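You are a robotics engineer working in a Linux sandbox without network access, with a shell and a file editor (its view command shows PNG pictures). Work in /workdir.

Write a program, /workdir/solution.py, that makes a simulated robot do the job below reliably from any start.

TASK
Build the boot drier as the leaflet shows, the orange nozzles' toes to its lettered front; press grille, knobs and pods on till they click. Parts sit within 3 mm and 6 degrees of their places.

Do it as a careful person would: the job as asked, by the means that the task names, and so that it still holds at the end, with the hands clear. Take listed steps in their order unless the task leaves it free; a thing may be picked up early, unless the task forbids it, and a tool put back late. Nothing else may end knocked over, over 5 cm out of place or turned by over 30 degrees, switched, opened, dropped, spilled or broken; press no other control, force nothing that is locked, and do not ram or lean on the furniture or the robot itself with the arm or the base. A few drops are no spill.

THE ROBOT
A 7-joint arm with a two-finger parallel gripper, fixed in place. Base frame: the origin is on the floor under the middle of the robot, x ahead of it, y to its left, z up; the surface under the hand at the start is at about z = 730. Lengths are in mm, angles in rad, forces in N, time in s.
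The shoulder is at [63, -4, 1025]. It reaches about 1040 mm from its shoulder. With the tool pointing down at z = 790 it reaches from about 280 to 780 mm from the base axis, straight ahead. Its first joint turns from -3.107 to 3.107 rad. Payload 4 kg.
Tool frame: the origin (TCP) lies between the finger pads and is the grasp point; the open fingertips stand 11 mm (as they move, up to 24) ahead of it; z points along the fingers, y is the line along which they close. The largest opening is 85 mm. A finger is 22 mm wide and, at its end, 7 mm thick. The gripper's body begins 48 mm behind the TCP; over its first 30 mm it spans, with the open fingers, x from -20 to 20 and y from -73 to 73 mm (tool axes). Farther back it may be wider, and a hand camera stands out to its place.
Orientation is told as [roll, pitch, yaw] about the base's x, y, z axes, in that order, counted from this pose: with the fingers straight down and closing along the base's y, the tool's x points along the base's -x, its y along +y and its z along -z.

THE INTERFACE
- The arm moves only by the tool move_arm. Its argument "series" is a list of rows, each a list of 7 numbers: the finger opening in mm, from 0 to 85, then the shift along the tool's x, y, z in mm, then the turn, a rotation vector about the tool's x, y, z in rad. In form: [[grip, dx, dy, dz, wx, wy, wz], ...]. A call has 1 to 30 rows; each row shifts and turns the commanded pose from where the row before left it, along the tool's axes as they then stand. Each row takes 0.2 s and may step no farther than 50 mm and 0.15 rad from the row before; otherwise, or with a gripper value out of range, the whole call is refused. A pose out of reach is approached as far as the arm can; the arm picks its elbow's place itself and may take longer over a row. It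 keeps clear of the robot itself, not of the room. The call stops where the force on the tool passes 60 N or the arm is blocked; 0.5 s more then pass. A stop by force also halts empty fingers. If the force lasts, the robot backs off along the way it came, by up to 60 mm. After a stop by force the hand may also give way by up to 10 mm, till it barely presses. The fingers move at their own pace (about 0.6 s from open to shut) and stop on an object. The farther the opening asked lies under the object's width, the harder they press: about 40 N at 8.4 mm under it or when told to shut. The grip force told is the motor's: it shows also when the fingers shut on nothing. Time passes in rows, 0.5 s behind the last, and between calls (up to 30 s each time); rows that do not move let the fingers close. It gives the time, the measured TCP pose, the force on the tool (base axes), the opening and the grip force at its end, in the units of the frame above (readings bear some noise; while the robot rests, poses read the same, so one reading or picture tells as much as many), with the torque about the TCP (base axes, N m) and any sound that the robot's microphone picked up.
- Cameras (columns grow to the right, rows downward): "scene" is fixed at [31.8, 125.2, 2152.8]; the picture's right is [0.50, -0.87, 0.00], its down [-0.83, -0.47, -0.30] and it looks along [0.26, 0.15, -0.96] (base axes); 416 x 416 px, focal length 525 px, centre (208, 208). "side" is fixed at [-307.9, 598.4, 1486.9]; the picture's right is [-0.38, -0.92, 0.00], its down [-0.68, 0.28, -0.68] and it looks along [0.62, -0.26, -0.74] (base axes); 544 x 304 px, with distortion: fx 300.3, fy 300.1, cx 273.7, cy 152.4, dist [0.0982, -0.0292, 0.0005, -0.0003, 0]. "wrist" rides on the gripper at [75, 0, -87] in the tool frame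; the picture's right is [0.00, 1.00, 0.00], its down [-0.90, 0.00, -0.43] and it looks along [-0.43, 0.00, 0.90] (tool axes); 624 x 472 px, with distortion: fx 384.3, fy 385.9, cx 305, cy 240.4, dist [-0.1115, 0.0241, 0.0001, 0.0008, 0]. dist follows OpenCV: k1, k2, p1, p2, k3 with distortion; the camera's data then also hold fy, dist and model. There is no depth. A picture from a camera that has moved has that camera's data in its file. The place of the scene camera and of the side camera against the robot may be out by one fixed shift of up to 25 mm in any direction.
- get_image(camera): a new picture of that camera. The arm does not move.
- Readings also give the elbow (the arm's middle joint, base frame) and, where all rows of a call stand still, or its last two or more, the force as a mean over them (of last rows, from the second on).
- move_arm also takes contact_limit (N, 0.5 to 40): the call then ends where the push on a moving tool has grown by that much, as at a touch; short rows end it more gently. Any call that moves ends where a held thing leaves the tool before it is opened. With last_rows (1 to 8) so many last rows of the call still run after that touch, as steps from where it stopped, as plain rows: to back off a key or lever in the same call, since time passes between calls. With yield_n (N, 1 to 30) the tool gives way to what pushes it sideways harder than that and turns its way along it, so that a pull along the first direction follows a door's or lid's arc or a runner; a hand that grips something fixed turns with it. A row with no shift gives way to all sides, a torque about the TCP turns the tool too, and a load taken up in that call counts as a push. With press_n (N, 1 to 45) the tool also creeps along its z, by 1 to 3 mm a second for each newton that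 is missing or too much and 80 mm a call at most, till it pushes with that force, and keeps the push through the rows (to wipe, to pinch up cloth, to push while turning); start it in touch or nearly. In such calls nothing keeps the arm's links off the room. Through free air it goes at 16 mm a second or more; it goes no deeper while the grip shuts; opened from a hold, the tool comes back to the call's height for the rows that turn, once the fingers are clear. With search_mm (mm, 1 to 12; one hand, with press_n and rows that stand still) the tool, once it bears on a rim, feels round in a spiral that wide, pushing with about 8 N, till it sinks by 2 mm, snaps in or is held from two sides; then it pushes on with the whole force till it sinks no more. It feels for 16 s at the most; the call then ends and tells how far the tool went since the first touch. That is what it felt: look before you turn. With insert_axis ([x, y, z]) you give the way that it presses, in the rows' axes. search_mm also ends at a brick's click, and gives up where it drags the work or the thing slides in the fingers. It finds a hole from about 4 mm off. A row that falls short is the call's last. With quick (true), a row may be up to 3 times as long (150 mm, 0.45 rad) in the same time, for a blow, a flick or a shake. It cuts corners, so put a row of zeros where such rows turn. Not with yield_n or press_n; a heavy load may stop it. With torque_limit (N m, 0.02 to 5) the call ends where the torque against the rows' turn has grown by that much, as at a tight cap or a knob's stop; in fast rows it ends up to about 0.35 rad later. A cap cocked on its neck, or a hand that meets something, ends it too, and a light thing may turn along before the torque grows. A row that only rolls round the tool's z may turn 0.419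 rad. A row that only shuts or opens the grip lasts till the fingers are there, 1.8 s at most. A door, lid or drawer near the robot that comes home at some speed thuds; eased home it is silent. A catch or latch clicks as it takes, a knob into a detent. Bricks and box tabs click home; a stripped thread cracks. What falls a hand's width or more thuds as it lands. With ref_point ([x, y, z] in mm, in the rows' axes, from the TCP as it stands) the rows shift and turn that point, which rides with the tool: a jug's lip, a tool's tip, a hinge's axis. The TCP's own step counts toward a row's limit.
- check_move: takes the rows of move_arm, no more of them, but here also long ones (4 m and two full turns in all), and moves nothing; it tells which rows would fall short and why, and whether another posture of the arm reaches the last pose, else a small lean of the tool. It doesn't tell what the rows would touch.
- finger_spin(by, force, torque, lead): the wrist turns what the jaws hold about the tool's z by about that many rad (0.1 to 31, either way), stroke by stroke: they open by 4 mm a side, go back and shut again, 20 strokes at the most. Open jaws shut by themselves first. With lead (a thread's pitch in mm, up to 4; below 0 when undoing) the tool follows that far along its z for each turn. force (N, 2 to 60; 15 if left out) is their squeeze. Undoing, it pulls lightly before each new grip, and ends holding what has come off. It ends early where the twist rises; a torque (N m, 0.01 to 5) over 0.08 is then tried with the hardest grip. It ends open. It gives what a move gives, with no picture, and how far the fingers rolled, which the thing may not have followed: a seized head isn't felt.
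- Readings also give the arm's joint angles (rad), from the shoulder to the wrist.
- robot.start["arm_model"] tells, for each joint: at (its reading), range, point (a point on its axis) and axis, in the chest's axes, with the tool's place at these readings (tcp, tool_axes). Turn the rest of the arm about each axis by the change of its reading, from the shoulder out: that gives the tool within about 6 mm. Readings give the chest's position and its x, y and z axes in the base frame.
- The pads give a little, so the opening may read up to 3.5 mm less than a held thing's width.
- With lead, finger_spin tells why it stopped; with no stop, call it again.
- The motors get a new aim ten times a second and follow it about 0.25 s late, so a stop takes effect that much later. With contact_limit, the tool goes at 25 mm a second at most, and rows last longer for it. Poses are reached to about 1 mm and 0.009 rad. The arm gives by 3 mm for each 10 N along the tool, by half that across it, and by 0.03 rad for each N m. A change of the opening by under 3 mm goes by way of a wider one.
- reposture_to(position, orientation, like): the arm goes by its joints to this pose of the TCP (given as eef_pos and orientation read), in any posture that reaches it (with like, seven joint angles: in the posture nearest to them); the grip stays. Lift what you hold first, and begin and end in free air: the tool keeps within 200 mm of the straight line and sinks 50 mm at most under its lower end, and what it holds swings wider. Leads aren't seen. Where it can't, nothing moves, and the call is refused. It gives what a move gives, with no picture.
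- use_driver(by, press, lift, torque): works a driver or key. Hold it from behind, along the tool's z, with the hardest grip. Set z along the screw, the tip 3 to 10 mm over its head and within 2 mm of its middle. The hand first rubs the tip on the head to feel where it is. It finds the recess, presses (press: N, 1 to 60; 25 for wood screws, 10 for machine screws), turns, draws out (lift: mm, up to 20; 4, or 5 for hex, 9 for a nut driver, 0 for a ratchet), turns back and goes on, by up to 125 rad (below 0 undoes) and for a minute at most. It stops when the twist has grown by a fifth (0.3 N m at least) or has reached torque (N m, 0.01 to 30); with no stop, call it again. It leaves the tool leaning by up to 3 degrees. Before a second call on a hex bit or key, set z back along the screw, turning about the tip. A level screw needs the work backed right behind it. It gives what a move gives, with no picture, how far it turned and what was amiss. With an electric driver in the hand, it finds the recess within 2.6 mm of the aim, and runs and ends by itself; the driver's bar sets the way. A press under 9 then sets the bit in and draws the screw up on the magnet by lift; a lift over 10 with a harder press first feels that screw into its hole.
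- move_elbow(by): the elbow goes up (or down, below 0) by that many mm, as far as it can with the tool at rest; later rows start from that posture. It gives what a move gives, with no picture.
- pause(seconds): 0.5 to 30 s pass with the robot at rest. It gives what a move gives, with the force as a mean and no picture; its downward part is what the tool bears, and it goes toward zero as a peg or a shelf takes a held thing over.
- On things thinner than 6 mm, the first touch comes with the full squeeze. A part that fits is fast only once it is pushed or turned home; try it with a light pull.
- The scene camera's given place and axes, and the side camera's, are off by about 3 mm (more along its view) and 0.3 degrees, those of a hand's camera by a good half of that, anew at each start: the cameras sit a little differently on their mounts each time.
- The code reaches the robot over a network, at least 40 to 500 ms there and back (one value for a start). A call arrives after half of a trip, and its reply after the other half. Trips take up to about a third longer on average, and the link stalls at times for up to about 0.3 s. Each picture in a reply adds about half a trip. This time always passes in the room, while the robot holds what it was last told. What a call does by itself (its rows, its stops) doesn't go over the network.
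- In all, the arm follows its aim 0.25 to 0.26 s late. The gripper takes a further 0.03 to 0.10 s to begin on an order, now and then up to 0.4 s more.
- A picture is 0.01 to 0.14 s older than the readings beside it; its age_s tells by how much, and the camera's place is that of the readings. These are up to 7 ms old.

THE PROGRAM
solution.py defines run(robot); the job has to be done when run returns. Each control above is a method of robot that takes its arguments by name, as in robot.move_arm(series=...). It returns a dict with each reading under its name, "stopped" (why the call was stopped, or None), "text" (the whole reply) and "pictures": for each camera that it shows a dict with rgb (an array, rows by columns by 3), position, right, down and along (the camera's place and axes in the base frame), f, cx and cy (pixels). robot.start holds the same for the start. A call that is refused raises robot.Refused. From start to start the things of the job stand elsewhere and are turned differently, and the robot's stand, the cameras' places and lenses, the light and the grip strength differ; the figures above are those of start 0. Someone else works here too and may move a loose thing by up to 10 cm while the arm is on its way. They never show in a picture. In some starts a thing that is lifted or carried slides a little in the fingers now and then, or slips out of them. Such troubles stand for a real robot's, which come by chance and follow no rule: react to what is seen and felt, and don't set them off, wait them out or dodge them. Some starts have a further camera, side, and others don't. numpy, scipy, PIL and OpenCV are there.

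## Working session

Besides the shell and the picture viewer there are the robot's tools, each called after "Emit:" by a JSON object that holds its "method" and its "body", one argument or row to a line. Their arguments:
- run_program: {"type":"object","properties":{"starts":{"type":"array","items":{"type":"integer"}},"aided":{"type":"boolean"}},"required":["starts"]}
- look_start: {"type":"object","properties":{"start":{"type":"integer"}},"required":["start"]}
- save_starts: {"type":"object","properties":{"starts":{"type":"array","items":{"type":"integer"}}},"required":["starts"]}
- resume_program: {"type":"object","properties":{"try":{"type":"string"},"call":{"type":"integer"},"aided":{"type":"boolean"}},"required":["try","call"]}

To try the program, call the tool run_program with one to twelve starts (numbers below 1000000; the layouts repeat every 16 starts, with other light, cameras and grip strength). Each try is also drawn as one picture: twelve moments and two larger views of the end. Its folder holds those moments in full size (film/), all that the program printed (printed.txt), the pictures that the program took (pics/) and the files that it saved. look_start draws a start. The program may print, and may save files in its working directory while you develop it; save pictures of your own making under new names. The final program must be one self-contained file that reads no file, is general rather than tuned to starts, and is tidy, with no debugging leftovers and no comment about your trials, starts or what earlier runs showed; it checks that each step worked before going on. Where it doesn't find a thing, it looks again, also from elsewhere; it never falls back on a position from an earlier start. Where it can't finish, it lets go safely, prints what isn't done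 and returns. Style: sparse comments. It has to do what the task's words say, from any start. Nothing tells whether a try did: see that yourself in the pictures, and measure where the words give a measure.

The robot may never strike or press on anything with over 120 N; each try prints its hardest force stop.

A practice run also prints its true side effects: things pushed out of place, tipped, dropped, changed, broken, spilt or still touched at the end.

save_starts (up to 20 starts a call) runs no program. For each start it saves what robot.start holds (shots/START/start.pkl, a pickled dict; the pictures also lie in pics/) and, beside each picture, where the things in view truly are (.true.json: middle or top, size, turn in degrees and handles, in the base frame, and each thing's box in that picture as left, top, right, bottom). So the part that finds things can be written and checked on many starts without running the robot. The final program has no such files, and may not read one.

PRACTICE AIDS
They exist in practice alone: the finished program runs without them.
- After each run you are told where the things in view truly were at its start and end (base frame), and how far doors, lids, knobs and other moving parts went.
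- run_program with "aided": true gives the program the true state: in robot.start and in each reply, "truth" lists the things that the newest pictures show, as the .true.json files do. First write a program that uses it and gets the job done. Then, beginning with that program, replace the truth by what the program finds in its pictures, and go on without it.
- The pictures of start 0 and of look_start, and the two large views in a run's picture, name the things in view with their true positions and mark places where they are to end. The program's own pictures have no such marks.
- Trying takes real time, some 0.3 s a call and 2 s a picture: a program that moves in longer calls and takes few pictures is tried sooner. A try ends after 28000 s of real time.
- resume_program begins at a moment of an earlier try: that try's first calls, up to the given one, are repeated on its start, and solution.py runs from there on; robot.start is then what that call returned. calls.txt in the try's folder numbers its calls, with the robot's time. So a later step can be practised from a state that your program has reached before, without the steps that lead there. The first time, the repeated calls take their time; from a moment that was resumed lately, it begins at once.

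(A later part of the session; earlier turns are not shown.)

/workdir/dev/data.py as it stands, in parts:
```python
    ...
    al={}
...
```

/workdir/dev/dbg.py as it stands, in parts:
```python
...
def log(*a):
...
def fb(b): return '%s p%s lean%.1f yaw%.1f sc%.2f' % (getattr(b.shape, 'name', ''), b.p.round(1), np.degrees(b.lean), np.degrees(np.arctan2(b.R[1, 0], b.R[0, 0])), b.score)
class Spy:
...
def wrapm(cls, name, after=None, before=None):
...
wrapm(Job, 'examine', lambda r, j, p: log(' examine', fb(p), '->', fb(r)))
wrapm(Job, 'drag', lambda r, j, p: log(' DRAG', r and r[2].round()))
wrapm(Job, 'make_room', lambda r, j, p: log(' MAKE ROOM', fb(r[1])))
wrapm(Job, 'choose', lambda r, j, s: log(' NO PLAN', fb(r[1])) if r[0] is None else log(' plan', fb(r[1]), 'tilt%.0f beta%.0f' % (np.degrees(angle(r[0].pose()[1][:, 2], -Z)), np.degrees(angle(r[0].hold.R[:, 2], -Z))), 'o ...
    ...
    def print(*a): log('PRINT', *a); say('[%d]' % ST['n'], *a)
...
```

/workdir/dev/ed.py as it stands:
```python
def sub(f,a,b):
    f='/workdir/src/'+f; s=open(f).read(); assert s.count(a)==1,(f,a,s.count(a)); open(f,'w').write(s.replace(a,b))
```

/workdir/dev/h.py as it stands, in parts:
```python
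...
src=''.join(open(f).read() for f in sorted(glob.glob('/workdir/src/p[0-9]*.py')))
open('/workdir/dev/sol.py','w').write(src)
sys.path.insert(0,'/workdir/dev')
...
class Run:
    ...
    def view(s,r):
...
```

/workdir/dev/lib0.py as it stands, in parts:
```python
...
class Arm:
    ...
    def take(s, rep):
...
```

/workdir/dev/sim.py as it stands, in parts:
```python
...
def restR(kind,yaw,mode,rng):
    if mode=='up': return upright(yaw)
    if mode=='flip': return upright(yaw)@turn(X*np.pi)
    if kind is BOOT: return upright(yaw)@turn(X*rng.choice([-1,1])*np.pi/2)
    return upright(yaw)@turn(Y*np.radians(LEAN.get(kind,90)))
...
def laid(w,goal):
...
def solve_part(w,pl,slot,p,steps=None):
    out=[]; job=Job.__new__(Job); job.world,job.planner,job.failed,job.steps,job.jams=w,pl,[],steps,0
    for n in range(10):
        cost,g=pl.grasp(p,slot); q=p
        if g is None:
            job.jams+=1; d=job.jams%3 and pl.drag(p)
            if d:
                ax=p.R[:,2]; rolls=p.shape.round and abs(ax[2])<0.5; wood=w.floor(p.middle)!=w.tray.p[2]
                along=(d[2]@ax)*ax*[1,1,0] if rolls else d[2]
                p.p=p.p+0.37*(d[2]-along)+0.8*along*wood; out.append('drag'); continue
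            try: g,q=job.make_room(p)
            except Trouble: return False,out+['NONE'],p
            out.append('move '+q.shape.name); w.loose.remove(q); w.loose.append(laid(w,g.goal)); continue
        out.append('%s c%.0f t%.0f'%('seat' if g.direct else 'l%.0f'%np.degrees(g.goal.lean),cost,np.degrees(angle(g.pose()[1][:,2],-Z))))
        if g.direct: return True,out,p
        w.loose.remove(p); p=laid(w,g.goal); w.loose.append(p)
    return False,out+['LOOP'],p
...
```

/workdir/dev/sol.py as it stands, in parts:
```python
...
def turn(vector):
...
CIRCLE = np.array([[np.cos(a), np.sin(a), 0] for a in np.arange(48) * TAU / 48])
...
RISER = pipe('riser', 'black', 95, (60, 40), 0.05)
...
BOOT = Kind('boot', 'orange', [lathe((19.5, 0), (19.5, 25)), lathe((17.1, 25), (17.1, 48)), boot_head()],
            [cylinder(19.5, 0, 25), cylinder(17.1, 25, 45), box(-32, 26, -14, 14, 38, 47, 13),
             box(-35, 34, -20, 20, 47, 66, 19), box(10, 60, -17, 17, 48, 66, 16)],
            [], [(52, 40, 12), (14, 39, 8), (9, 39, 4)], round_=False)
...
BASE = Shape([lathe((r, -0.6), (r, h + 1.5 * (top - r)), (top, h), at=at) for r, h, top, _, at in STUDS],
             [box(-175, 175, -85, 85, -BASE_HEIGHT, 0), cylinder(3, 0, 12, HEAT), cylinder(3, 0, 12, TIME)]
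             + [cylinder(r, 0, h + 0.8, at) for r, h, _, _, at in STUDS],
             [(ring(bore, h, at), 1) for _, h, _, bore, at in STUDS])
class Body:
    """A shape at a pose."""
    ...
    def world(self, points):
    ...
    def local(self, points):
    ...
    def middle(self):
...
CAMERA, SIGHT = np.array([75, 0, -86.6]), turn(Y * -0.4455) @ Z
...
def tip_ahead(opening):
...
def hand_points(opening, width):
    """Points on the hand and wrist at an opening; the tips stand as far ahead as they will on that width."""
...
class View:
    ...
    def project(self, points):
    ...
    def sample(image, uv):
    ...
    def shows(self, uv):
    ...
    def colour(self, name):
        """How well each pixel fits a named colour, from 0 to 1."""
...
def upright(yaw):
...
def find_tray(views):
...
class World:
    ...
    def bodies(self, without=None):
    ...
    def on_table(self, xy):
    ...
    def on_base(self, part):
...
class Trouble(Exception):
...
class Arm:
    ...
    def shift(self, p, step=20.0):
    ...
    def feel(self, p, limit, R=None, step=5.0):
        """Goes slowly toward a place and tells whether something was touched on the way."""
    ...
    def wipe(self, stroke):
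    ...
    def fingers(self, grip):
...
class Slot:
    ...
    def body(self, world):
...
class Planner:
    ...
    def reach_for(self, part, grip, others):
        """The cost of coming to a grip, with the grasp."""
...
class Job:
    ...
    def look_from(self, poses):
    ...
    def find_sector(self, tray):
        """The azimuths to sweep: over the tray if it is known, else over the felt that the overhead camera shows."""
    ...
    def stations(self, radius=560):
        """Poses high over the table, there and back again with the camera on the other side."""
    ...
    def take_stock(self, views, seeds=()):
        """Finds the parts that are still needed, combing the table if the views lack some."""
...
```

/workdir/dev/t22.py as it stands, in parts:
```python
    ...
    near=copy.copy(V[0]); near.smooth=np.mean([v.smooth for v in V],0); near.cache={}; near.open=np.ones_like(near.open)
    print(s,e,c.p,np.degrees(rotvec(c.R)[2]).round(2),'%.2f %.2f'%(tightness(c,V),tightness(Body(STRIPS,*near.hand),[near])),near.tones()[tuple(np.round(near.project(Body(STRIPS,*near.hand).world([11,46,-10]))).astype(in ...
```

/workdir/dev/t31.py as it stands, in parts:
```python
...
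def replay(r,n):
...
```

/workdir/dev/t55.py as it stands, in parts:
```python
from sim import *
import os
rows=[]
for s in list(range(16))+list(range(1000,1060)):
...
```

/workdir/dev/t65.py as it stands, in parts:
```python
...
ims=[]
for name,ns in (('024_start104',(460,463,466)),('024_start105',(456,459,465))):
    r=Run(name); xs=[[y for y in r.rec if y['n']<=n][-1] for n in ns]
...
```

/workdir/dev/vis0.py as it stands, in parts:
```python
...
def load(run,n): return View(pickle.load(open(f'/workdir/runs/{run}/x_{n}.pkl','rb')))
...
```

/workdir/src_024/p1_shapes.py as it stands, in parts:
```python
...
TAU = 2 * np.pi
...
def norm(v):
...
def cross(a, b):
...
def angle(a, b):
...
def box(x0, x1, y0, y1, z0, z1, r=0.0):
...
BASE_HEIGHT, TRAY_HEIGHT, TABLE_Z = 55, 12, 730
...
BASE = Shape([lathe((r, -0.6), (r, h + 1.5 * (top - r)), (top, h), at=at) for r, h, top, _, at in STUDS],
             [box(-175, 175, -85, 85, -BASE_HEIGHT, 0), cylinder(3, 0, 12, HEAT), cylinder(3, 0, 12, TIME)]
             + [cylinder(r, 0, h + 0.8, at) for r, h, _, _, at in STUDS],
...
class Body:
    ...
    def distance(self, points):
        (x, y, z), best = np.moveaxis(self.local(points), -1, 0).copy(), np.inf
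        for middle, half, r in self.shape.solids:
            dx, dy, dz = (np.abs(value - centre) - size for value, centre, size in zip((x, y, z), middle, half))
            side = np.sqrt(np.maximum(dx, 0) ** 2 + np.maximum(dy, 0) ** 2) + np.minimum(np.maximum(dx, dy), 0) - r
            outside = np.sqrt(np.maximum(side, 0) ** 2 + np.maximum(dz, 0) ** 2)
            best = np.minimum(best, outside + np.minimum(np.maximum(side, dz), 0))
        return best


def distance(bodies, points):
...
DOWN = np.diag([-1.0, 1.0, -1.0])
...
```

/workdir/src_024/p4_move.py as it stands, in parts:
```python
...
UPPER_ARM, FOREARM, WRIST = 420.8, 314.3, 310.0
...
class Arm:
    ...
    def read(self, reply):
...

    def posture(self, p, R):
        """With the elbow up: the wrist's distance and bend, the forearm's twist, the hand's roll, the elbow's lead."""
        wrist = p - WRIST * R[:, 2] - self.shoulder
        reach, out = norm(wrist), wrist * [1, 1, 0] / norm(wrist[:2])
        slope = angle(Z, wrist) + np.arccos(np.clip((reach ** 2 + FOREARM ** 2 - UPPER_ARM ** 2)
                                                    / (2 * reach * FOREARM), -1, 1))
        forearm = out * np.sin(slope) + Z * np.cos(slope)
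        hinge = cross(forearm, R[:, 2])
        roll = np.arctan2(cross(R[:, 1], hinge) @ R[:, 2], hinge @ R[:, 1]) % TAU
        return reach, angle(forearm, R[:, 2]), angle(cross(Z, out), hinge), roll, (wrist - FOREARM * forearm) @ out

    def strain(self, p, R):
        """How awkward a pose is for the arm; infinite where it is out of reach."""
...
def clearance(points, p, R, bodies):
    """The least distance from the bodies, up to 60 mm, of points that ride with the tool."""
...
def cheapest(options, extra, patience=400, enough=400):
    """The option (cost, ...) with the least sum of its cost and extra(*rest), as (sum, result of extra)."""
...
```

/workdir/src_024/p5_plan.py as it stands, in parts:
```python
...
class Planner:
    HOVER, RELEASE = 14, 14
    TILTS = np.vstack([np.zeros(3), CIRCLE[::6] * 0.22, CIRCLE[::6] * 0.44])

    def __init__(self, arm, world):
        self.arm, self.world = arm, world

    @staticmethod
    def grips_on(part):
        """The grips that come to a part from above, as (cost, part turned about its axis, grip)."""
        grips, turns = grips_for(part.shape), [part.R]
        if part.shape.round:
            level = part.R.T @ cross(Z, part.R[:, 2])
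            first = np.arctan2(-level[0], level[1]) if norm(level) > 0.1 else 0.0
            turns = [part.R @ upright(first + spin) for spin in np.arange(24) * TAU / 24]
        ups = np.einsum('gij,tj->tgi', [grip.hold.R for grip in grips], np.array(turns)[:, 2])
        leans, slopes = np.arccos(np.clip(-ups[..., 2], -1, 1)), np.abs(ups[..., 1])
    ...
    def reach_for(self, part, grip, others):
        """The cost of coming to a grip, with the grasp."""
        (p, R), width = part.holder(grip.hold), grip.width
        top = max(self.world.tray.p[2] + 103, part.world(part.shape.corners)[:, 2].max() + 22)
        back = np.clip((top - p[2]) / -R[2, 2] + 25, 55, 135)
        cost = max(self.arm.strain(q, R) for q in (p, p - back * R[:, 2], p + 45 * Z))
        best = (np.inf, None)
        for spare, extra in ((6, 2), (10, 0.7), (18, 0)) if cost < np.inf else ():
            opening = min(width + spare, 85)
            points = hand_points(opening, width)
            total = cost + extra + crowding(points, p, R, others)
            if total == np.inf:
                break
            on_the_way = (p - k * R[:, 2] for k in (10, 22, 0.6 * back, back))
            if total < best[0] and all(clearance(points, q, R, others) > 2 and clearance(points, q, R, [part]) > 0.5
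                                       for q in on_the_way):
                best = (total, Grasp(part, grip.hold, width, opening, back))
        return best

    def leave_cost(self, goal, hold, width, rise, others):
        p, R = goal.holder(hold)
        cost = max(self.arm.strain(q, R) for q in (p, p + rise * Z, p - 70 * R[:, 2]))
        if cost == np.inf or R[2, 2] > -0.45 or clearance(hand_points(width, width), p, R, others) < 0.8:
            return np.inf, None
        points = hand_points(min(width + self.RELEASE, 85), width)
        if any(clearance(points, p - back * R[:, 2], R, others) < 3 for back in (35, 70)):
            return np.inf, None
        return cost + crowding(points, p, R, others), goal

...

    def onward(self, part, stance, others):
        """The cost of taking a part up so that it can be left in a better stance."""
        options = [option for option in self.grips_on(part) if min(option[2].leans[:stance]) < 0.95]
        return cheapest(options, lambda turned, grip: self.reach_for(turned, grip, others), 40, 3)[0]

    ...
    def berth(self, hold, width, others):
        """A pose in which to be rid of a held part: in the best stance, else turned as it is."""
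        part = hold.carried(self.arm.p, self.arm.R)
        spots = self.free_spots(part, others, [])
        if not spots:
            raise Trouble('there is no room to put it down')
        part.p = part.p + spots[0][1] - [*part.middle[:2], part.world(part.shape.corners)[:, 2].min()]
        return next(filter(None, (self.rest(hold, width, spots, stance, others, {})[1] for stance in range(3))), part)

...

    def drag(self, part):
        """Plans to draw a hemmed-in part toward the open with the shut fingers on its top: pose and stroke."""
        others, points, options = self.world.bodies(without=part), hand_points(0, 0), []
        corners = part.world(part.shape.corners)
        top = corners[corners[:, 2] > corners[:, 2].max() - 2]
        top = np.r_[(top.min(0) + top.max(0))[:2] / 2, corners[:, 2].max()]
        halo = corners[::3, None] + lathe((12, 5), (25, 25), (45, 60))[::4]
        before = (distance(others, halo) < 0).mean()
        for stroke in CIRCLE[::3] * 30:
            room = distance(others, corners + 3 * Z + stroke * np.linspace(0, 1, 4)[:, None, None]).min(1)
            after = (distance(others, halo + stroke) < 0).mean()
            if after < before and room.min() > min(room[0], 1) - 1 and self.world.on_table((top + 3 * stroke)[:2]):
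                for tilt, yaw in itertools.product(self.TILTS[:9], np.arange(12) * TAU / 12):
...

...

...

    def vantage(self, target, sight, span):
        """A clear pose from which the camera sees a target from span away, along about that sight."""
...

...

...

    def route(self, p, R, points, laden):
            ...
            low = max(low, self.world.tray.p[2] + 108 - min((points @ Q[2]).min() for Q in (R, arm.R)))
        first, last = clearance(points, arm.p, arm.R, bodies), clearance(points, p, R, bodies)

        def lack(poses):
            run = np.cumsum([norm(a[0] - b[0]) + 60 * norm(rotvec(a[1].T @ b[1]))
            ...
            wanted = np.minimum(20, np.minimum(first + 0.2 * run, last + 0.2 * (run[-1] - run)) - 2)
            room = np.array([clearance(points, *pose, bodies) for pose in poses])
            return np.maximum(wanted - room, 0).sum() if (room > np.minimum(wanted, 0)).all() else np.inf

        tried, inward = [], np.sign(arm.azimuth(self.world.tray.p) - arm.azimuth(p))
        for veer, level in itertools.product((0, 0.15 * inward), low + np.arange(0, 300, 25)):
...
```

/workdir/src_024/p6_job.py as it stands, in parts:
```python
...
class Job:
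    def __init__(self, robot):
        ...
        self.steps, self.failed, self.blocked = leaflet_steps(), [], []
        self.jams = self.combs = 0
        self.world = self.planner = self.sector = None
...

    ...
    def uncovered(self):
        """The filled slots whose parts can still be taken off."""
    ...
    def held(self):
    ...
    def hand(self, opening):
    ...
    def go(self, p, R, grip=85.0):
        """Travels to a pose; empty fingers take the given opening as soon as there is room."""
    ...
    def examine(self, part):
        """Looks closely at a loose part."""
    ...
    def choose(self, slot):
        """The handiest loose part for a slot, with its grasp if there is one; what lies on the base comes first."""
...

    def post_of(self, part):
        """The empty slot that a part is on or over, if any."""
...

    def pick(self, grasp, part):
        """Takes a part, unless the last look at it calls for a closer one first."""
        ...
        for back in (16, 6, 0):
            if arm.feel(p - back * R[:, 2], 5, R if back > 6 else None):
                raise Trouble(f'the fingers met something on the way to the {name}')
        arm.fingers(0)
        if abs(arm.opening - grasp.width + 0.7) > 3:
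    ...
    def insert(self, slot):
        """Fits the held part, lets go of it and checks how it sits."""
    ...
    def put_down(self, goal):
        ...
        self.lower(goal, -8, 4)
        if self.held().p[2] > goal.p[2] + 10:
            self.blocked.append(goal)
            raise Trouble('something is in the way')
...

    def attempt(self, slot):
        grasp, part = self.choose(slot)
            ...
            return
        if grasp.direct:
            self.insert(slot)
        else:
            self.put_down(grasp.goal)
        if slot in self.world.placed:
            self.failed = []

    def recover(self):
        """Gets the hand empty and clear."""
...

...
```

View /workdir/v/a.png

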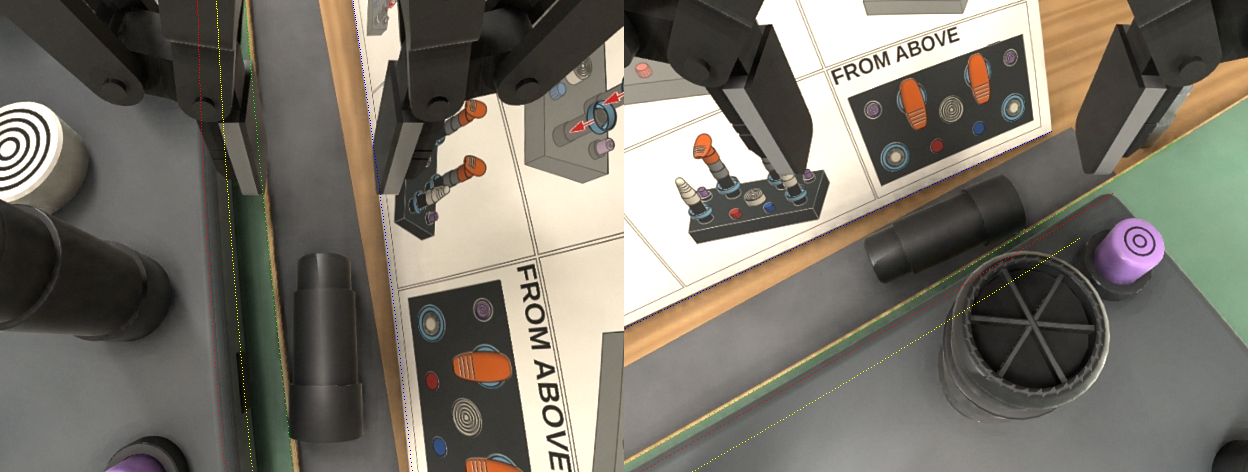

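```bash
cd /workdir/dev; cat > t67.py <<'E'
from t35 import *
res=collections.defaultdict(list)
for name in ('024_start105','015_start38','015_start39','015_start40','015_start41','024_start103','024_start100'):
    r=Run(name)
    for x in r.rec[10:]:
        b=mb(x['base'],BASE); cam=b.local(x['hand'][0]+x['hand'][1]@CAMERA)
        for ax,half,oth in ((0,175,60),(1,85,140)):
            for s in (-1,1):
                off=s*cam[ax]-half
                if -25<off<2 and abs(cam[1-ax])<oth+60:
                    v=r.view(x); felt=v.colour('felt'); ts=np.arange(-12,12,0.25); es=[]
                    for o in np.linspace(-oth,oth,15):
                        P=np.zeros((len(ts),3)); P[:,ax]=s*(half+ts); P[:,1-ax]=o; P[:,2]=-8
                        uv=v.project(b.world(P))
                        if v.shows(uv).all():
                            f=v.sample(felt,uv)
                            if f[:8].mean()<0.3 and f[-8:].mean()>0.7: es.append(ts[(f>0.5).argmax()])
                    if len(es)>2: res[ax,s].append((round(off),half+np.median(es)))
for k,v in res.items(): print(k,len(v),np.median([a for _,a in v]),v[:8])
E
python t67.py
```

```text
(0, 1) 19 180.5 [(-24, np.float64(180.75)), (-23, np.float64(180.75)), (-23, np.float64(180.5)), (-24, np.float64(180.5)), (-25, np.float64(180.75)), (-23, np.float64(180.75)), (-24, np.float64(180.5)), (-24, np.float64(180.5))]
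(1, 1) 14 90.25 [(-17, np.float64(90.0)), (-16, np.float64(90.25)), (-15, np.float64(90.0)), (-17, np.float64(89.75)), (-15, np.float64(90.25)), (-14, np.float64(90.5)), (-20, np.float64(90.625)), (-18, np.float64(90.25))]
(1, -1) 55 90.0 [(2, np.float64(89.5)), (1, np.float64(89.375)), (-25, np.float64(90.25)), (-24, np.float64(90.5)), (-19, np.float64(89.5)), (-19, np.float64(89.75)), (-20, np.float64(89.75)), (-24, np.float64(91.5))]
(0, -1) 7 180.0 [(-3, np.float64(180.0)), (-6, np.float64(180.0)), (-8, np.float64(180.0)), (-10, np.float64(180.0)), (-16, np.float64(180.5)), (-13, np.float64(179.75)), (-2, np.float64(180.75))]
```

```bash
cd /workdir/dev; python - <<'E'
from ed import sub
sub('p1_shapes.py','box(-175, 175, -85, 85, -BASE_HEIGHT, 0)','box(-180, 180, -90, 90, -BASE_HEIGHT, 0)')
sub('p4_move.py','''    def posture(self, p, R):
        """With the elbow up: the wrist's distance and bend, the forearm's twist, the hand's roll, the elbow's lead."""
        wrist = p - WRIST * R[:, 2] - self.shoulder
        reach, out = norm(wrist), wrist * [1, 1, 0] / norm(wrist[:2])
        slope = angle(Z, wrist) + np.arccos(np.clip((reach ** 2 + FOREARM ** 2 - UPPER_ARM ** 2)
                                                    / (2 * reach * FOREARM), -1, 1))
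        forearm = out * np.sin(slope) + Z * np.cos(slope)
        hinge = cross(forearm, R[:, 2])
        roll = np.arctan2(cross(R[:, 1], hinge) @ R[:, 2], hinge @ R[:, 1]) % TAU
        return reach, angle(forearm, R[:, 2]), angle(cross(Z, out), hinge), roll, (wrist - FOREARM * forearm) @ out
''','''    def links(self, p, R):
        """With the elbow up: the wrist's place from the shoulder, the level way out to it, the forearm's direction."""
        wrist = p - WRIST * R[:, 2] - self.shoulder
        reach, out = norm(wrist), wrist * [1, 1, 0] / norm(wrist[:2])
        slope = angle(Z, wrist) + np.arccos(np.clip((reach ** 2 + FOREARM ** 2 - UPPER_ARM ** 2)
                                                    / (2 * reach * FOREARM), -1, 1))
        return wrist, out, out * np.sin(slope) + Z * np.cos(slope)

    def posture(self, p, R):
        """The wrist's distance and bend, the forearm's twist, the hand's roll and the elbow's lead."""
        wrist, out, forearm = self.links(p, R)
        hinge, elbow = cross(forearm, R[:, 2]), wrist - FOREARM * forearm
        roll = np.arctan2(cross(R[:, 1], hinge) @ R[:, 2], hinge @ R[:, 1]) % TAU
        return norm(wrist), angle(forearm, R[:, 2]), angle(cross(Z, out), hinge), roll, elbow @ out

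    def forearm_room(self, p, R, bodies):
        """The forearm's least distance from the bodies, allowing for an elbow that swings aside."""
        if (p - WRIST * R[:, 2])[2] > TABLE_Z + 380:
            return 60
        (wrist, _, forearm), back = self.links(p, R), np.arange(40, 250, 40)
        tall = [body for body in bodies if not isinstance(body.shape, Kind) or body.p[2] > TABLE_Z + 50]
        return (distance(tall, self.shoulder + wrist - np.outer(back, forearm)) - 50 - 0.35 * back).min()
''')
E
cat > t68.py <<'E'
from t35 import *
r=Run('024_start107'); q=pickle.load(open(r.dir+'/q.pkl','rb'))
w,arm,pl,steps=replay(r,865)
for n in (867,868,870,873,874,877):
    row=q[q[:,0]==n][0]; p=row[11:14]; R=Rotation.from_euler('xyz',row[14:17]).as_matrix()@DOWN; e=row[8:11]; wr=p-WRIST*R[:,2]
    line=np.linspace(wr,e,30); d=distance(w.bodies(),line); print(n,'wrist',wr.round(),'actual min',d.min().round(),'at',(d.argmin()/29*314).round(),'model room',arm.forearm_room(p,R,w.bodies()))
E
python t68.py
```

```text
867 wrist [ 619.   71. 1293.] actual min 314.0 at 0.0 model room 60
868 wrist [601. 294. 982.] actual min 32.0 at 97.0 model room -1.4005881838743193
870 wrist [ 602.  293. 1010.] actual min 54.0 at 87.0 model room 15.43782953386662
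873 wrist [ 602.  294. 1010.] actual min 80.0 at 54.0 model room 15.553765192884995
874 wrist [598. 288. 943.] actual min 43.0 at 97.0 model room -26.644172796422424
877 wrist [599. 289. 926.] actual min 38.0 at 119.0 model room -33.4439611804889
```

```bash
cd /workdir/dev; python - <<'E'
from ed import sub
sub('p4_move.py','- 50 - 0.35 * back).min()','- 42 - 0.3 * back).min()')
s=open('/workdir/src/p5_plan.py').read()
a=s.index('    def drag(self, part):'); b=s.index('    def vantage(')
s=s[:a]+'''    def ways_out(self, part, others):
        """The directions and lengths by which a part can slide to where it is easy to grasp, the shortest first."""
        world, corners = self.world, part.world(part.shape.corners) + 3 * Z
        least, ways = min(distance(others, corners).min(), 1) - 1, CIRCLE[::3] @ world.base.R.T
        for length in range(20, 360, 20):
            ways = [way for way in ways if distance(others, corners + way * length).min() > least - 0.05 * length
                    and world.on_table((part.middle + way * (length + 40))[:2])
                    and world.floor(part.middle + way * (length + 15)) > world.floor(part.middle) - 20]
            for way in ways:
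                if self.onward(Body(part.shape, part.p + way * length, part.R), 1 + (part.lean > 2), others) < 11:
                    yield way, length

    def shove(self, part):
        """Plans a stroke of the shut fingers that moves a hemmed-in part, from behind it or else on its top."""
        others, points = self.world.bodies(without=part), hand_points(0, 0)
        corners, floor = part.world(part.shape.corners), self.world.floor(part.middle)
        top = corners[corners[:, 2] > corners[:, 2].max() - 2]
        top = np.r_[(top.min(0) + top.max(0))[:2] / 2, corners[:, 2].max()]

        def check(p, R, stroke, behind):
            stops = [q + rise * Z for q in (p, p + stroke / 2, p + stroke) for rise in (0, 45)]
            cost = max(self.effort(q, R, others) for q in stops)
            clear = cost < np.inf and all(clearance(points, q, R, others) > 2 for q in stops)
            clear = clear and (not behind or all(clearance(points, q, R, [part]) > 2 for q in stops[:2]))
            return cost if clear else np.inf, (p, R, stroke, behind)

        for way, length in itertools.islice(self.ways_out(part, others), 12):
            rear, options = part.middle + way * (((corners - part.middle) @ way).min() - 18), []
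            tips = [(0.05 * z, [*rear[:2], floor + z], min(length + 15, 60), True) for z in (5, 15)
                    if floor + z < top[2] - 5] + [(3 + 2 * abs(part.R[:, 2] @ way), top, 30, False)]
            for (cost, tip, stroke, behind), tilt, yaw in itertools.product(tips, self.TILTS, np.arange(12) * TAU / 12):
                R = upright(np.arctan2(way[1], way[0])) @ turn(tilt) @ upright(yaw) @ DOWN
                options.append((cost + 3 * norm(tilt) + abs(np.sin(2 * yaw)), tip - R[:, 2] * tip_ahead(0), R,
                                way * stroke, behind))
            plan = cheapest(options, check, 700)[1]
            if plan:
                return plan

'''+s[b:]
open('/workdir/src/p5_plan.py','w').write(s)
sub('p5_plan.py','''    @staticmethod
    def grips_on(part):''','''    def effort(self, p, R, others):
        cost = self.arm.strain(p, R)
        return cost if cost < np.inf and self.arm.forearm_room(p, R, others) > 0 else np.inf

    @staticmethod
    def grips_on(part):''')
sub('p5_plan.py','cost = max(self.arm.strain(q, R) for q in (p, p - back * R[:, 2], p + 45 * Z))','cost = max(self.effort(q, R, others) for q in (p, p - back * R[:, 2], p + 45 * Z))')
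sub('p5_plan.py','cost = max(self.arm.strain(q, R) for q in (p, p + rise * Z, p - 70 * R[:, 2]))','cost = max(self.effort(q, R, others) for q in (p, p + rise * Z, p - 70 * R[:, 2]))')
sub('p5_plan.py','''        first, last = clearance(points, arm.p, arm.R, bodies), clearance(points, p, R, bodies)

        def lack(poses):''','''
        def room_at(q, Q):
            return min(clearance(points, q, Q, bodies), arm.forearm_room(q, Q, bodies) + 15)

        def lack(poses):''')
sub('p5_plan.py','room = np.array([clearance(points, *pose, bodies) for pose in poses])','room = np.array([room_at(*pose) for pose in poses])')
sub('p5_plan.py','''        tried, inward = [], np.sign''','''        first, last = room_at(arm.p, arm.R), room_at(p, R)
        tried, inward = [], np.sign''')
s=open('sim.py').read()
a=s.index("            job.jams+=1; d=job"); b=s.index("            try: g,q=job.make_room")
s=s[:a]+'''            job.jams+=1; d=job.jams%4 and pl.shove(p)
            if d and d[3]:
                p.p=p.p+d[2]*(1-6/norm(d[2])); out.append('push%.0f'%norm(d[2])); continue
            if d:
                ax=p.R[:,2]; rolls=p.shape.round and abs(ax[2])<0.5; wood=w.floor(p.middle)!=w.tray.p[2]
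                along=(d[2]@ax)*ax*[1,1,0] if rolls else d[2]
                p.p=p.p+0.37*(d[2]-along)+0.8*along*wood; out.append('drag'); continue
'''+s[b:]
s=s.replace("for n in range(10):","for n in range(14):")
s=s.replace("if kind is BOOT: return upright(yaw)@turn(X*rng.choice([-1,1])*np.pi/2)","if kind is BOOT: return upright(yaw)@turn(X*rng.choice([-1,1])*rng.choice([np.pi/2,np.pi/2,2.78]))")
open('sim.py','w').write(s)
E
cat > t69.py <<'E'
from sim import *
for name,n in (('024_start104',466),('024_start104',591),('024_start105',462)):
    r=Run(name); x=[y for y in r.rec if y['n']<=n][-1]; w,arm,pl,steps=replay(r,x['n']); p=[q for q in w.loose if q.shape is RISER and q.lean>1][0]
    t=time.time(); m=w.base.local(p.middle).round(); ok,out,q=solve_part(w,pl,[s for s in steps if s not in w.placed][0],p,steps); print(name,m,ok,out,time.time()-t,flush=True)
E
python t69.py & (time python sim.py 0 150) 2>&1 | tail -40; wait
```

```text
Still running in the background as job /tmp/bash_jobs.1000/2a049aa7f1d6 (pid 3874).Traceback (most recent call last):
  File "/workdir/dev/t69.py", line 1, in <module>
    from sim import *
  File "/workdir/dev/sim.py", line 1, in <module>
    from t31 import *
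  File "/workdir/dev/t31.py", line 1, in <module>
    from h import *
  File "/workdir/dev/h.py", line 7, in <module>
    COUNTS={BLUE_KNOB:1,RED_KNOB:1,FILTER:1,POD:2,GRILLE:1,RISER:4,CUP:4,EXTENSION:2,CONE:2,BOOT:2}
            ^^^^^^^^^
NameError: name 'BLUE_KNOB' is not defined
```

```bash
cd /workdir/dev; python - <<'E'
s=open('h.py').read()
s=s.replace("open('/workdir/dev/sol.py','w').write(src)","import os\nif open('/workdir/dev/sol.py').read()!=src: open(f'/workdir/dev/sol{os.getpid()}.tmp','w').write(src); os.replace(f'/workdir/dev/sol{os.getpid()}.tmp','/workdir/dev/sol.py')")
open('h.py','w').write(s)
E
timeout 500 python t69.py; cat /tmp/bash_jobs.1000/2a049aa7f1d6/stdout
```

```text
024_start104 [-38. 131. -50.] False ['NONE'] 3.6886444091796875
024_start104 [ 44. 128. -50.] False ['NONE'] 3.33478045463562
024_start105 [101. 132. -49.] False ['NONE'] 1.8606061935424805
```

```bash
cd /workdir/dev; cat > t70.py <<'E'
from sim import *
for name,n in (('024_start104',466),('024_start105',462)):
    r=Run(name); x=[y for y in r.rec if y['n']<=n][-1]; w,arm,pl,steps=replay(r,x['n']); p=[q for q in w.loose if q.shape is RISER and q.lean>1][0]
    others=w.bodies(without=p); c=p.world(RISER.corners)+3*Z
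    print('least',distance(others,c).min(), w.on_table(p.middle[:2]), w.leaflet.local(p.middle))
    for s in (-1,1):
        way=w.base.R[:,0]*s
        print([(L,round(distance(others,c+way*L).min()),bool(w.on_table((p.middle+way*(L+40))[:2])),round(pl.onward(Body(RISER,p.p+way*L,p.R),1,others),1)) for L in range(20,360,40)])
    print([((w.base.R.T@a).round(1),b) for a,b in itertools.islice(pl.ways_out(p,others),12)])
E
timeout 500 python t70.py | sed 's/np.float64//g'; ps aux | grep sim.py | head -3
```

```text
least 1.2976278714598948 True [-64.26   6.72  23.68]
[(20, 1, True, inf), (60, 1, True, inf), (100, 1, True, inf), (140, -1, True, inf), (180, -1, True, inf), (220, 1, True, inf), (260, 1, True, inf), (300, 1, True, inf), (340, 1, True, inf)]
[(20, 1, True, inf), (60, 1, True, inf), (100, 1, True, inf), (140, 1, True, inf), (180, 1, True, inf), (220, 1, True, inf), (260, 1, True, inf), (300, 1, True, inf), (340, 1, True, inf)]
[]
least 1.9574908786261176 True [93.72 -6.11 47.22]
[(20, 2, True, inf), (60, 2, True, inf), (100, 2, True, inf), (140, 2, True, inf), (180, 2, True, inf), (220, 2, True, inf), (260, 2, True, inf), (300, 2, True, inf), (340, 2, True, inf)]
[(20, 2, True, inf), (60, 2, True, inf), (100, 2, True, inf), (140, -13, True, inf), (180, 1, True, inf), (220, -9, True, inf), (260, 2, True, inf), (300, 2, True, inf), (340, 2, True, inf)]
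[]
agent     3930  0.0  0.0   4320  2664 ?        S    15:09   0:00 grep sim.py
```

```bash
cd /workdir/dev; kill -- -$(cat /tmp/bash_jobs.1000/2a049aa7f1d6/pid); cat > t70.py <<'E'
from sim import *
for name,n in (('024_start104',466),('024_start105',462)):
    r=Run(name); x=[y for y in r.rec if y['n']<=n][-1]; w,arm,pl,steps=replay(r,x['n']); p=[q for q in w.loose if q.shape is RISER and q.lean>1][0]
    others=w.bodies(without=p); c=p.world(RISER.corners)+3*Z
    for s in (-1,1):
        way=w.base.R[:,0]*s
        for L in range(20,360,60):
            part=Body(RISER,p.p+way*L,p.R); t=time.time()
            options=sorted([o for o in pl.grips_on(part) if min(o[2].leans[:1])<0.95],key=lambda o:o[0]); t1=time.time()-t
            res=[pl.reach_for(a,b,others)[0] for c,a,b in options]
            ok=[i for i,v in enumerate(res) if v<np.inf]
            print(s,L,w.base.local(part.middle).round(),len(options),len(ok),ok[:5],[round(options[i][0]+res[i],1) for i in ok[:5]],'%.2f %.2f'%(t1,time.time()-t),flush=True)
E
timeout 500 python t70.py | sed 's/np.float64//g'; (timeout 60 python -m cProfile -s cumtime sim.py 0 4 | head -40 | cut -c1-150)
```

```text
-1 20 [-58. 131. -50.] 150 0 [] [] 0.13 0.40
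-1 80 [-118.  131.  -50.] 150 0 [] [] 0.00 0.33
-1 140 [-178.  131.  -50.] 150 0 [] [] 0.00 0.38
-1 200 [-238.  131.  -50.] 150 0 [] [] 0.00 0.43
-1 260 [-298.  131.  -50.] 150 0 [] [] 0.00 0.43
-1 320 [-358.  131.  -50.] 150 0 [] [] 0.00 0.37
1 20 [-18. 131. -50.] 150 0 [] [] 0.00 0.23
1 80 [ 42. 131. -50.] 150 0 [] [] 0.00 0.18
1 140 [102. 131. -50.] 150 0 [] [] 0.00 0.14
1 200 [162. 131. -50.] 150 0 [] [] 0.00 0.10
1 260 [222. 131. -50.] 150 0 [] [] 0.00 0.05
1 320 [282. 131. -50.] 150 0 [] [] 0.00 0.04
-1 20 [ 81. 132. -49.] 146 0 [] [] 0.00 0.13
-1 80 [ 21. 132. -49.] 146 0 [] [] 0.00 0.10
-1 140 [-39. 132. -49.] 146 0 [] [] 0.00 0.06
-1 200 [-99. 132. -49.] 146 0 [] [] 0.00 0.04
-1 260 [-159.  132.  -49.] 146 0 [] [] 0.00 0.04
-1 320 [-219.  132.  -49.] 146 0 [] [] 0.00 0.04
1 20 [121. 132. -49.] 146 0 [] [] 0.00 0.15
1 80 [181. 132. -49.] 146 0 [] [] 0.00 0.19
1 140 [241. 132. -49.] 146 0 [] [] 0.00 0.21
1 200 [301. 132. -49.] 146 0 [] [] 0.00 0.24
1 260 [361. 132. -49.] 146 0 [] [] 0.00 0.24
1 320 [421. 132. -49.] 146 0 [] [] 0.00 0.14
{3: 3, 2: 1} max 7s []
         13099676 function calls (13071098 primitive calls) in 23.656 seconds

   Ordered by: cumulative time

   ncalls  tottime  percall  cumtime  percall filename:lineno(function)
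    398/1    0.003    0.000   23.657   23.657 {built-in method builtins.exec}
        1    0.001    0.001   23.657   23.657 sim.py:1(<module>)
        4    0.001    0.000   22.892    5.723 sim.py:55(solve_part)
       11    0.019    0.002   22.890    2.081 sol.py:1322(grasp)
   151/21    0.016    0.000   22.289    1.061 sol.py:1111(cheapest)
     1266    0.014    0.000   22.284    0.018 sol.py:1328(whole)
    18244    0.293    0.000   18.476    0.001 sol.py:198(distance)
   240104   11.262    0.000   18.268    0.000 sol.py:188(distance)
       72    0.059    0.001   15.884    0.221 sol.py:1291(rest)
     2457    0.025    0.000   15.261    0.006 sol.py:1301(check)
    11760    0.393    0.000   10.978    0.001 sol.py:1096(clearance)
     2290    0.029    0.000   10.601    0.005 sol.py:1233(reach_for)
     2461    0.018    0.000    7.108    0.003 sol.py:1252(leave_cost)
21780/9502    0.011    0.000    6.596    0.001 {built-in method builtins.max}
    14253    0.013    0.000    6.580    0.000 sol.py:1213(effort)
     6139    0.062    0.000    4.925    0.001 sol.py:978(forearm_room)
       54    0.005    0.000    4.383    0.081 sol.py:1286(onward)
     2461    0.003    0.000    4.335    0.002 {built-in method builtins.all}
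     2002    0.009    0.000    4.320    0.002 sol.py:1104(crowding)
     1101    0.001    0.000    4.293    0.004 sol.py:1289(<lambda>)
     3949    0.006    0.000    4.264    0.001 sol.py:1247(<genexpr>)
  2818324    4.259    0.000    4.259    0.000 sol.py:191(<genexpr>)
     9160    0.003    0.000    3.375    0.000 sol.py:1238(<genexpr>)
     9844    0.004    0.000    3.213    0.000 sol.py:1254(<genexpr>)
   240130    0.480    0.000    1.794    0.000 numeric.py:1482(moveaxis)
    14253    0.028    0.000    1.641    0.000 sol.py:986(strain)
    14437    0.114    0.000    1.638    0.000 sol.py:971(posture)
     2853    0.003    0.000    1.462    0.001 {built-in method builtins.any}
     1967    0.004    0.000    1.458    0.001 sol.py:1258(<genexpr>)
    74914    0.158    0.000    1.230    0.000 sol.py:33(angle)
   480302    0.710    0.000    1.113    0.000 numeric.py:1420(normalize_axis_tuple)
       57    0.002    0.000    0.965    0.017 __init__.py:1(<module>)
   118291    0.924    0.000    0.924    0.000 sol.py:29(cross)
   434259    0.878    0.000    0.878    0.000 {method 'reduce' of 'numpy.ufunc' objects}
```

```bash
cd /workdir/dev; python - <<'E'
from ed import sub
sub('p4_move.py','[2] > TABLE_Z + 380:','[2] > TABLE_Z + 325:')
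sub('p5_plan.py','def onward(self, part, stance, others):','def onward(self, part, stance, others, patience=40):')
sub('p5_plan.py','self.reach_for(turned, grip, others), 40, 3)[0]','self.reach_for(turned, grip, others), patience, 3)[0]')
sub('p5_plan.py','''self.onward(Body(part.shape, part.p + way * length, part.R), 1 + (part.lean > 2), others) < 11:''','''self.onward(Body(part.shape, part.p + way * length, part.R), 3, others, 300) < 11:''')
sub('p1_shapes.py','(x, y, z), best = np.moveaxis(self.local(points), -1, 0).copy(), np.inf','(x, y, z), best = self.local(points).T.copy(), np.inf')
sub('p1_shapes.py','''np.minimum(np.maximum(side, dz), 0))
        return best
''','''np.minimum(np.maximum(side, dz), 0))
        return best.T
''')
E
timeout 500 python t69.py > o1.txt & timeout 400 python sim.py 0 40; wait; cat o1.txt
```

```text
13 right cone [106.  -1.  16.] lean 100 ['drag', 'l100 c31 t24', 'l11 c15 t40', 'seat c0 t0']
14 left pod [-191.   73.  -44.] lean 90 ['move riser', 'l90 c28 t15', 'l16 c14 t22', 'seat c0 t0']
16 rear left cup [-23.  74.   8.] lean 180 ['l180 c37 t0', 'l90 c31 t45', 'l34 c14 t15', 'seat c0 t0']
19 rear right cup [-140. -124.  -47.] lean 180 ['drag', 'drag', 'drag', 'move extension', 'l180 c38 t0', 'l90 c29 t37', 'l34 c14 t37', 'seat c0 t0']
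33 right cone [-148.   -8.   16.] lean 100 ['move cone', 'drag', 'l100 c24 t5', 'l11 c15 t48', 'seat c0 t0']
37 left pod [-204.  -16.  -44.] lean 90 ['drag', 'drag', 'l90 c32 t15', 'l16 c15 t22', 'seat c1 t0']
{3: 16, 2: 18, 4: 3, 8: 1, 5: 2} max 26s []
024_start104 [-38. 131. -50.] False ['drag', 'push60', 'push60', 'NONE'] 28.288713216781616
024_start104 [ 44. 128. -50.] False ['push60', 'push60', 'drag', 'NONE'] 15.175748348236084
024_start105 [101. 132. -49.] True ['drag', 'drag', 'l93 c31 t10', 'l10 c14 t40', 'seat c0 t0'] 8.7799072265625
```

```bash
cd /workdir/dev; python - <<'E'
from ed import sub
s=open('/workdir/src/p5_plan.py').read()
a=s.index('    def shove(self, part):'); b=s.index('    def vantage(')
s=s[:a]+'''    def shove(self, part):
        """Plans a stroke of the shut fingers that moves a hemmed-in part, from behind it or else on its top."""
        others, points, options = self.world.bodies(without=part), hand_points(0, 0), []
        corners, floor = part.world(part.shape.corners), self.world.floor(part.middle)
        top = corners[corners[:, 2] > corners[:, 2].max() - 2]
        top = np.r_[(top.min(0) + top.max(0))[:2] / 2, corners[:, 2].max()]
        for way, length in itertools.islice(self.ways_out(part, others), 12):
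            rear = part.middle + way * (((corners - part.middle) @ way).min() - 18)
            rolls = part.shape.round * norm(cross(part.R[:, 2], way)[2:]) ** 2
            tips = [(z / 20, [*rear[:2], floor + z], min(length + 15, 60), True) for z in (5, 15)
                    if floor + z < top[2] - 5] + [(8 - 6 * rolls, top, 30, False)]
            for (cost, tip, stroke, behind), tilt, yaw in itertools.product(tips, self.TILTS, np.arange(8) * TAU / 8):
                R = upright(np.arctan2(way[1], way[0])) @ turn(tilt) @ upright(yaw) @ DOWN
                cost += length / 50 + 3 * norm(tilt) + abs(np.sin(2 * yaw))
                options.append((cost, tip - R[:, 2] * tip_ahead(0), R, way * stroke, behind))

        def check(p, R, stroke, behind):
            stops = [q + rise * Z for q in (p, p + stroke / 2, p + stroke) for rise in (0, 45)]
            if any(clearance(points, q, R, others + [part] * (behind and i < 2)) < 2 for i, q in enumerate(stops)):
                return np.inf, None
            return max(self.effort(q, R, others) for q in stops), (p, R, stroke, behind)

        return cheapest(options, check, 5000)[1]

'''+s[b:]
open('/workdir/src/p5_plan.py','w').write(s)

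s=open('/workdir/src/p6_job.py').read()
a=s.index('    def drag(self, part):'); b=s.index('    def post_of(')
s=s[:a]+'''    def shove(self, part):
        """Moves a part some way toward the open; tells whether there was a way."""
        arm, plan = self.arm, not self.post_of(part) and self.planner.shove(part)
        if plan:
            p, R, stroke, behind = plan
            self.go(p + 45 * Z, R, 0)
            arm.fingers(0)
            if not arm.feel(p + 6 * Z, 6):
                touched = arm.feel(p if behind else p - 8 * Z, 4, step=2)
                if behind and not touched:
                    arm.feel(p + stroke, 6)
                elif touched and not behind:
                    arm.wipe(stroke)
            part.p = part.p + (arm.p - p) * [1, 1, 0] * (0.9 if behind else 0.6)
            part.score, part.examined = 0.0, False
            arm.shift(arm.p + 45 * Z)
        return bool(plan)

    def make_room(self, part):
        """Sets a neighbour of a part aside; tells whether there was one to take."""
        world = self.world
        slots = {world.placed[slot]: slot for slot in self.uncovered() if world.on_base(part)}
        column = part.middle + np.outer([0, 50, 100], Z)
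        gaps = {other: other.distance(column).mean() for other in [*world.loose, *slots]}
        for other in sorted(gaps, key=gaps.get):
            grasp = other is not part and gaps[other] < 150 and self.planner.grasp(other, None, self.failed, [part])[1]
            if grasp:
                if other in slots:
                    world.loose.append(world.placed.pop(slots[other]))
                self.carry(grasp, other, None)
                return True
        return False

    def unjam(self, part):
        """Helps the hand get at a hemmed-in part, mostly by shoving it."""
        self.jams, self.bumps = self.jams + 1, 0
        if not any(remedy(part) for remedy in (self.shove, self.make_room)[::1 if self.jams % 4 else -1]):
            raise Trouble(f'the {part.shape.name} is out of reach')

'''+s[b:]
a=s.index('    def attempt(self, slot):'); b=s.index('    def recover(')
s=s[:a]+'''    def carry(self, grasp, part, slot):
        if self.pick(grasp, part):
            self.insert(slot) if grasp.direct else self.put_down(grasp.goal)

    def attempt(self, slot):
        grasp, part = self.choose(slot)
        if grasp and self.bumps < 2:
            self.carry(grasp, part, slot)
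        elif part.examined:
            self.unjam(part)
        else:
            self.examine(part)
        if slot in self.world.placed:
            self.failed, self.bumps = [], 0

'''+s[b:]
s=s.replace("            self.insert(slot) if grasp.direct else self.put_down(grasp.goal)\n","""            if grasp.direct:
                self.insert(slot)
            else:
                self.put_down(grasp.goal)
""")
open('/workdir/src/p6_job.py','w').write(s)
sub('p6_job.py','self.jams = self.combs = 0','self.jams = self.bumps = self.combs = 0')
sub('p6_job.py','''R if back > 6 else None):
''','''R if back > 6 else None):
                self.bumps += 1
''')
sub('p6_job.py','''        if self.held().p[2] > goal.p[2] + 10:
''','''        if (self.hand(self.arm.width) @ self.arm.R[2]).min() + self.arm.p[2] > self.world.tray.p[2] + 10:
''')
sub('p5_plan.py','''        part.p = part.p + spots[0][1] - [*part.middle[:2], part.world(part.shape.corners)[:, 2].min()]
''','''        lowest = min(part.world(part.shape.corners)[:, 2].min(),
                     (hand_points(width, width) @ self.arm.R[2]).min() + self.arm.p[2])
        part.p = part.p + spots[0][1] - [*part.middle[:2], lowest]
''')
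s=open('sim.py').read()
a=s.index("            job.jams+=1; d=job"); b=s.index("        out.append('%s c%.0f")
s=s[:a]+'''            def shove(p):
                d=not job.post_of(p) and pl.shove(p)
                if d and d[3]: p.p=p.p+d[2]*(1-6/norm(d[2])); out.append('push%.0f'%norm(d[2]))
                elif d:
                    ax=p.R[:,2]; rolls=p.shape.round and abs(ax[2])<0.5; wood=w.floor(p.middle)!=w.tray.p[2]
                    along=(d[2]@ax)*ax*[1,1,0] if rolls else d[2]
                    p.p=p.p+0.37*(d[2]-along)+0.8*along*wood; out.append('drag')
                return bool(d)
            def carry(g,q,s): out.append('move '+q.shape.name); w.loose.remove(q); w.loose.append(laid(w,g.goal))
            job.shove,job.carry=shove,carry
            try: job.unjam(p); continue
            except Trouble: return False,out+['NONE'],p
'''+s[b:]
open('sim.py','w').write(s)
s=open('dbg.py').read()
s=s.replace("wrapm(Job, 'drag', lambda r, j, p: log(' DRAG', r and r[2].round()))","wrapm(Planner, 'shove', lambda r, j, p: log(' SHOVE', fb(p), r and (r[2].round(), r[3])))")
s=s.replace("wrapm(Job, 'make_room', lambda r, j, p: log(' MAKE ROOM', fb(r[1])))","wrapm(Job, 'make_room', lambda r, j, p: log(' MAKE ROOM', r))")
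open('dbg.py','w').write(s)
E
(timeout 560 python t69.py > o1.txt; timeout 400 python sim.py 40 80 > o2.txt) & timeout 560 python sim.py 0 40; wait; cat o1.txt o2.txt
```

```text
13 right cone [159.  46.  16.] lean 100 ['push55', 'l100 c28 t2', 'l11 c14 t40', 'seat c0 t0']
14 left pod [-191.   73.  -44.] lean 90 ['move riser', 'l90 c28 t15', 'l16 c14 t22', 'seat c0 t0']
16 rear left cup [-23.  74.   8.] lean 180 ['l180 c37 t0', 'l90 c31 t45', 'l34 c14 t15', 'seat c0 t0']
19 rear right cup [-140. -124.  -47.] lean 180 ['drag', 'drag', 'drag', 'move extension', 'l180 c38 t0', 'l90 c29 t37', 'l34 c14 t37', 'seat c0 t0']
33 right cone [-148.   -8.   16.] lean 100 ['move cone', 'drag', 'l100 c24 t5', 'l11 c15 t48', 'seat c0 t0']
37 left pod [-214.  -16.  -44.] lean 90 ['drag', 'drag', 'l90 c25 t15', 'l16 c15 t22', 'seat c1 t0']
{3: 16, 2: 18, 4: 3, 8: 1, 5: 2} max 26s []
024_start104 [-38. 131. -50.] True ['drag', 'push60', 'push60', 'push60', 'push60', 'push55', 'l93 c27 t4', 'l10 c15 t33', 'seat c0 t0'] 78.75605750083923
024_start104 [ 44. 128. -50.] True ['push60', 'push60', 'push55', 'push35', 'l93 c30 t15', 'l10 c15 t40', 'seat c0 t0'] 51.47202825546265
024_start105 [101. 132. -49.] True ['push60', 'push35', 'l93 c26 t2', 'l10 c14 t40', 'seat c0 t0'] 26.36622714996338
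63 front right riser [200.  74. -36.] lean 93 ['push55', 'l93 c26 t5', 'l10 c14 t40', 'seat c0 t0']
69 red knob [ -20. -116.  -41.] lean 90 ['drag', 'l90 c29 t0', 'l26 c18 t21', 'seat c0 t0']
{3: 21, 2: 17, 4: 2} max 21s []
```

```bash
cd /workdir/dev; cat x_probe.py | head -40; cat build.py; cat ../runs/018_start46/printed.txt | head; tail -60 ../runs/018_start46/solution.py | head -5; sed -n '400,404p;410,414p' ../runs/024_start104/calls.txt | cut -c1-150
```

```text
def _q(v, job):
    q = np.array(ST['q']); e = np.array(ST['elbow']) - job.arm.shoulder
    w = job.arm.p - WRIST * job.arm.R[:, 2] - job.arm.shoulder
    log('Q', q.round(2), 'az%.2f' % np.arctan2(w[1], w[0]), 'side%.0f' % (e @ cross(Z, w) / norm(w[:2])), 'wr', int(norm(w[:2])), int(w[2]))
wrapm(Job, 'look', _q)
def _work(job):
    job.get_bearings()
    for k in range(5):
        job.comb()
Job.work = _work
import glob,sys
src=''.join(open(f).read() for f in sorted(glob.glob('/workdir/src/p[0-9]*.py')))
if 'final' not in sys.argv: src+=open('/workdir/dev/dbg.py').read()
for a in sys.argv[1:]:
    if a.endswith('.py'): src+=open(a).read()
open('/workdir/solution.py','w').write(src)
compile(src,'s','exec'); print(len(src.splitlines()),'lines')
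[690] Not done: blue knob, red knob, filter, left pod, right pod, grille, rear left riser, rear right riser, front left riser, front right riser, rear left cup, rear right cup, front left cup, front right cup, left extension, right extension, left cone, right cone, left boot, right boot.
calls 690 sim 961 cpu 16
        r = old(*a, **k)
        if after: after(r, *a, **k)
        return r
    if isinstance(cls, type): setattr(cls, name, new)
    else: cls[name] = new
400 670.6 s move_arm
401 671.8 s pause
402 671.9 s get_image
403 686.3 s move_arm
404 687.4 s pause
410 695.3 s move_arm
411 696.5 s pause
412 696.6 s get_image
413 698.7 s move_arm
414 705.7 s move_arm
```

```bash
cd /workdir/dev; cat > mkres.py <<'E'
"""python mkres.py RUN CALL [SLOTS]: hook that restores the world of that moment and does SLOTS more slots"""
import sys,pickle,glob,re,numpy as np
d=glob.glob('/workdir/runs/*'+sys.argv[1])[0]; n=int(sys.argv[2]); k=int(sys.argv[3]) if len(sys.argv)>3 else 99
rec=pickle.load(open(d+'/rec.pkl','rb')); x=[r for r in rec if r['n']<=n][-1]
s=pickle.load(open('/workdir/shots/%d/start.pkl'%(int(d.split('start')[-1])%16),'rb'))
L=lambda b:(b['p'].tolist(),b['R'].tolist())
S=dict(error=x['error'].tolist(),felt=x['felt'].tolist(),base=L(x['base']),placed={a:L(b) for a,b in x['placed'].items()},model={'point':s['arm_model']['point']},chest=list(s['chest position']))
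open('/workdir/dev/x_res.py','w').write('''
RES = %r
_ainit = Arm.__init__
def _ainit2(arm, robot):
    robot.start = dict(robot.pause(seconds=0.5), arm_model=RES['model'])
    _ainit(arm, robot)
Arm.__init__ = _ainit2
def _bearings(job):
    job.eye.error, job.eye.felt = np.array(RES['error']), np.array(RES['felt'])
    job.arm.fingers(job.arm.opening); job.arm.shift(job.arm.p + max(0, 1100 - job.arm.p[2]) * Z); job.arm.fingers(85)
    job.sector = job.find_sector(None); views = job.look_from(job.stations()); tray = find_tray(views); job.sector = job.find_sector(tray)
    job.world = World(views, tray, Body(BASE, *RES['base'])); job.planner = Planner(job.arm, job.world)
    job.world.placed = {s: Body(s.kind, *RES['placed'][s.label]) for s in job.steps if s.label in RES['placed']}
    job.take_stock(views)
Job.get_bearings = _bearings
_att = Job.attempt
def _att2(job, slot):
    if len(job.world.placed) >= len(RES['placed']) + %d: raise RuntimeError('dev end')
    return _att(job, slot)
Job.attempt = _att2
'''%(S,k))
print(x['n'],x['tag'],x['slot'])
E
python mkres.py 024_start104 466 1; python build.py dev/x_res.py 2>/dev/null || (cd ..; python dev/build.py dev/x_res.py)
```

```text
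466 examine/close_views/look_from front right riser
1990 lines
```

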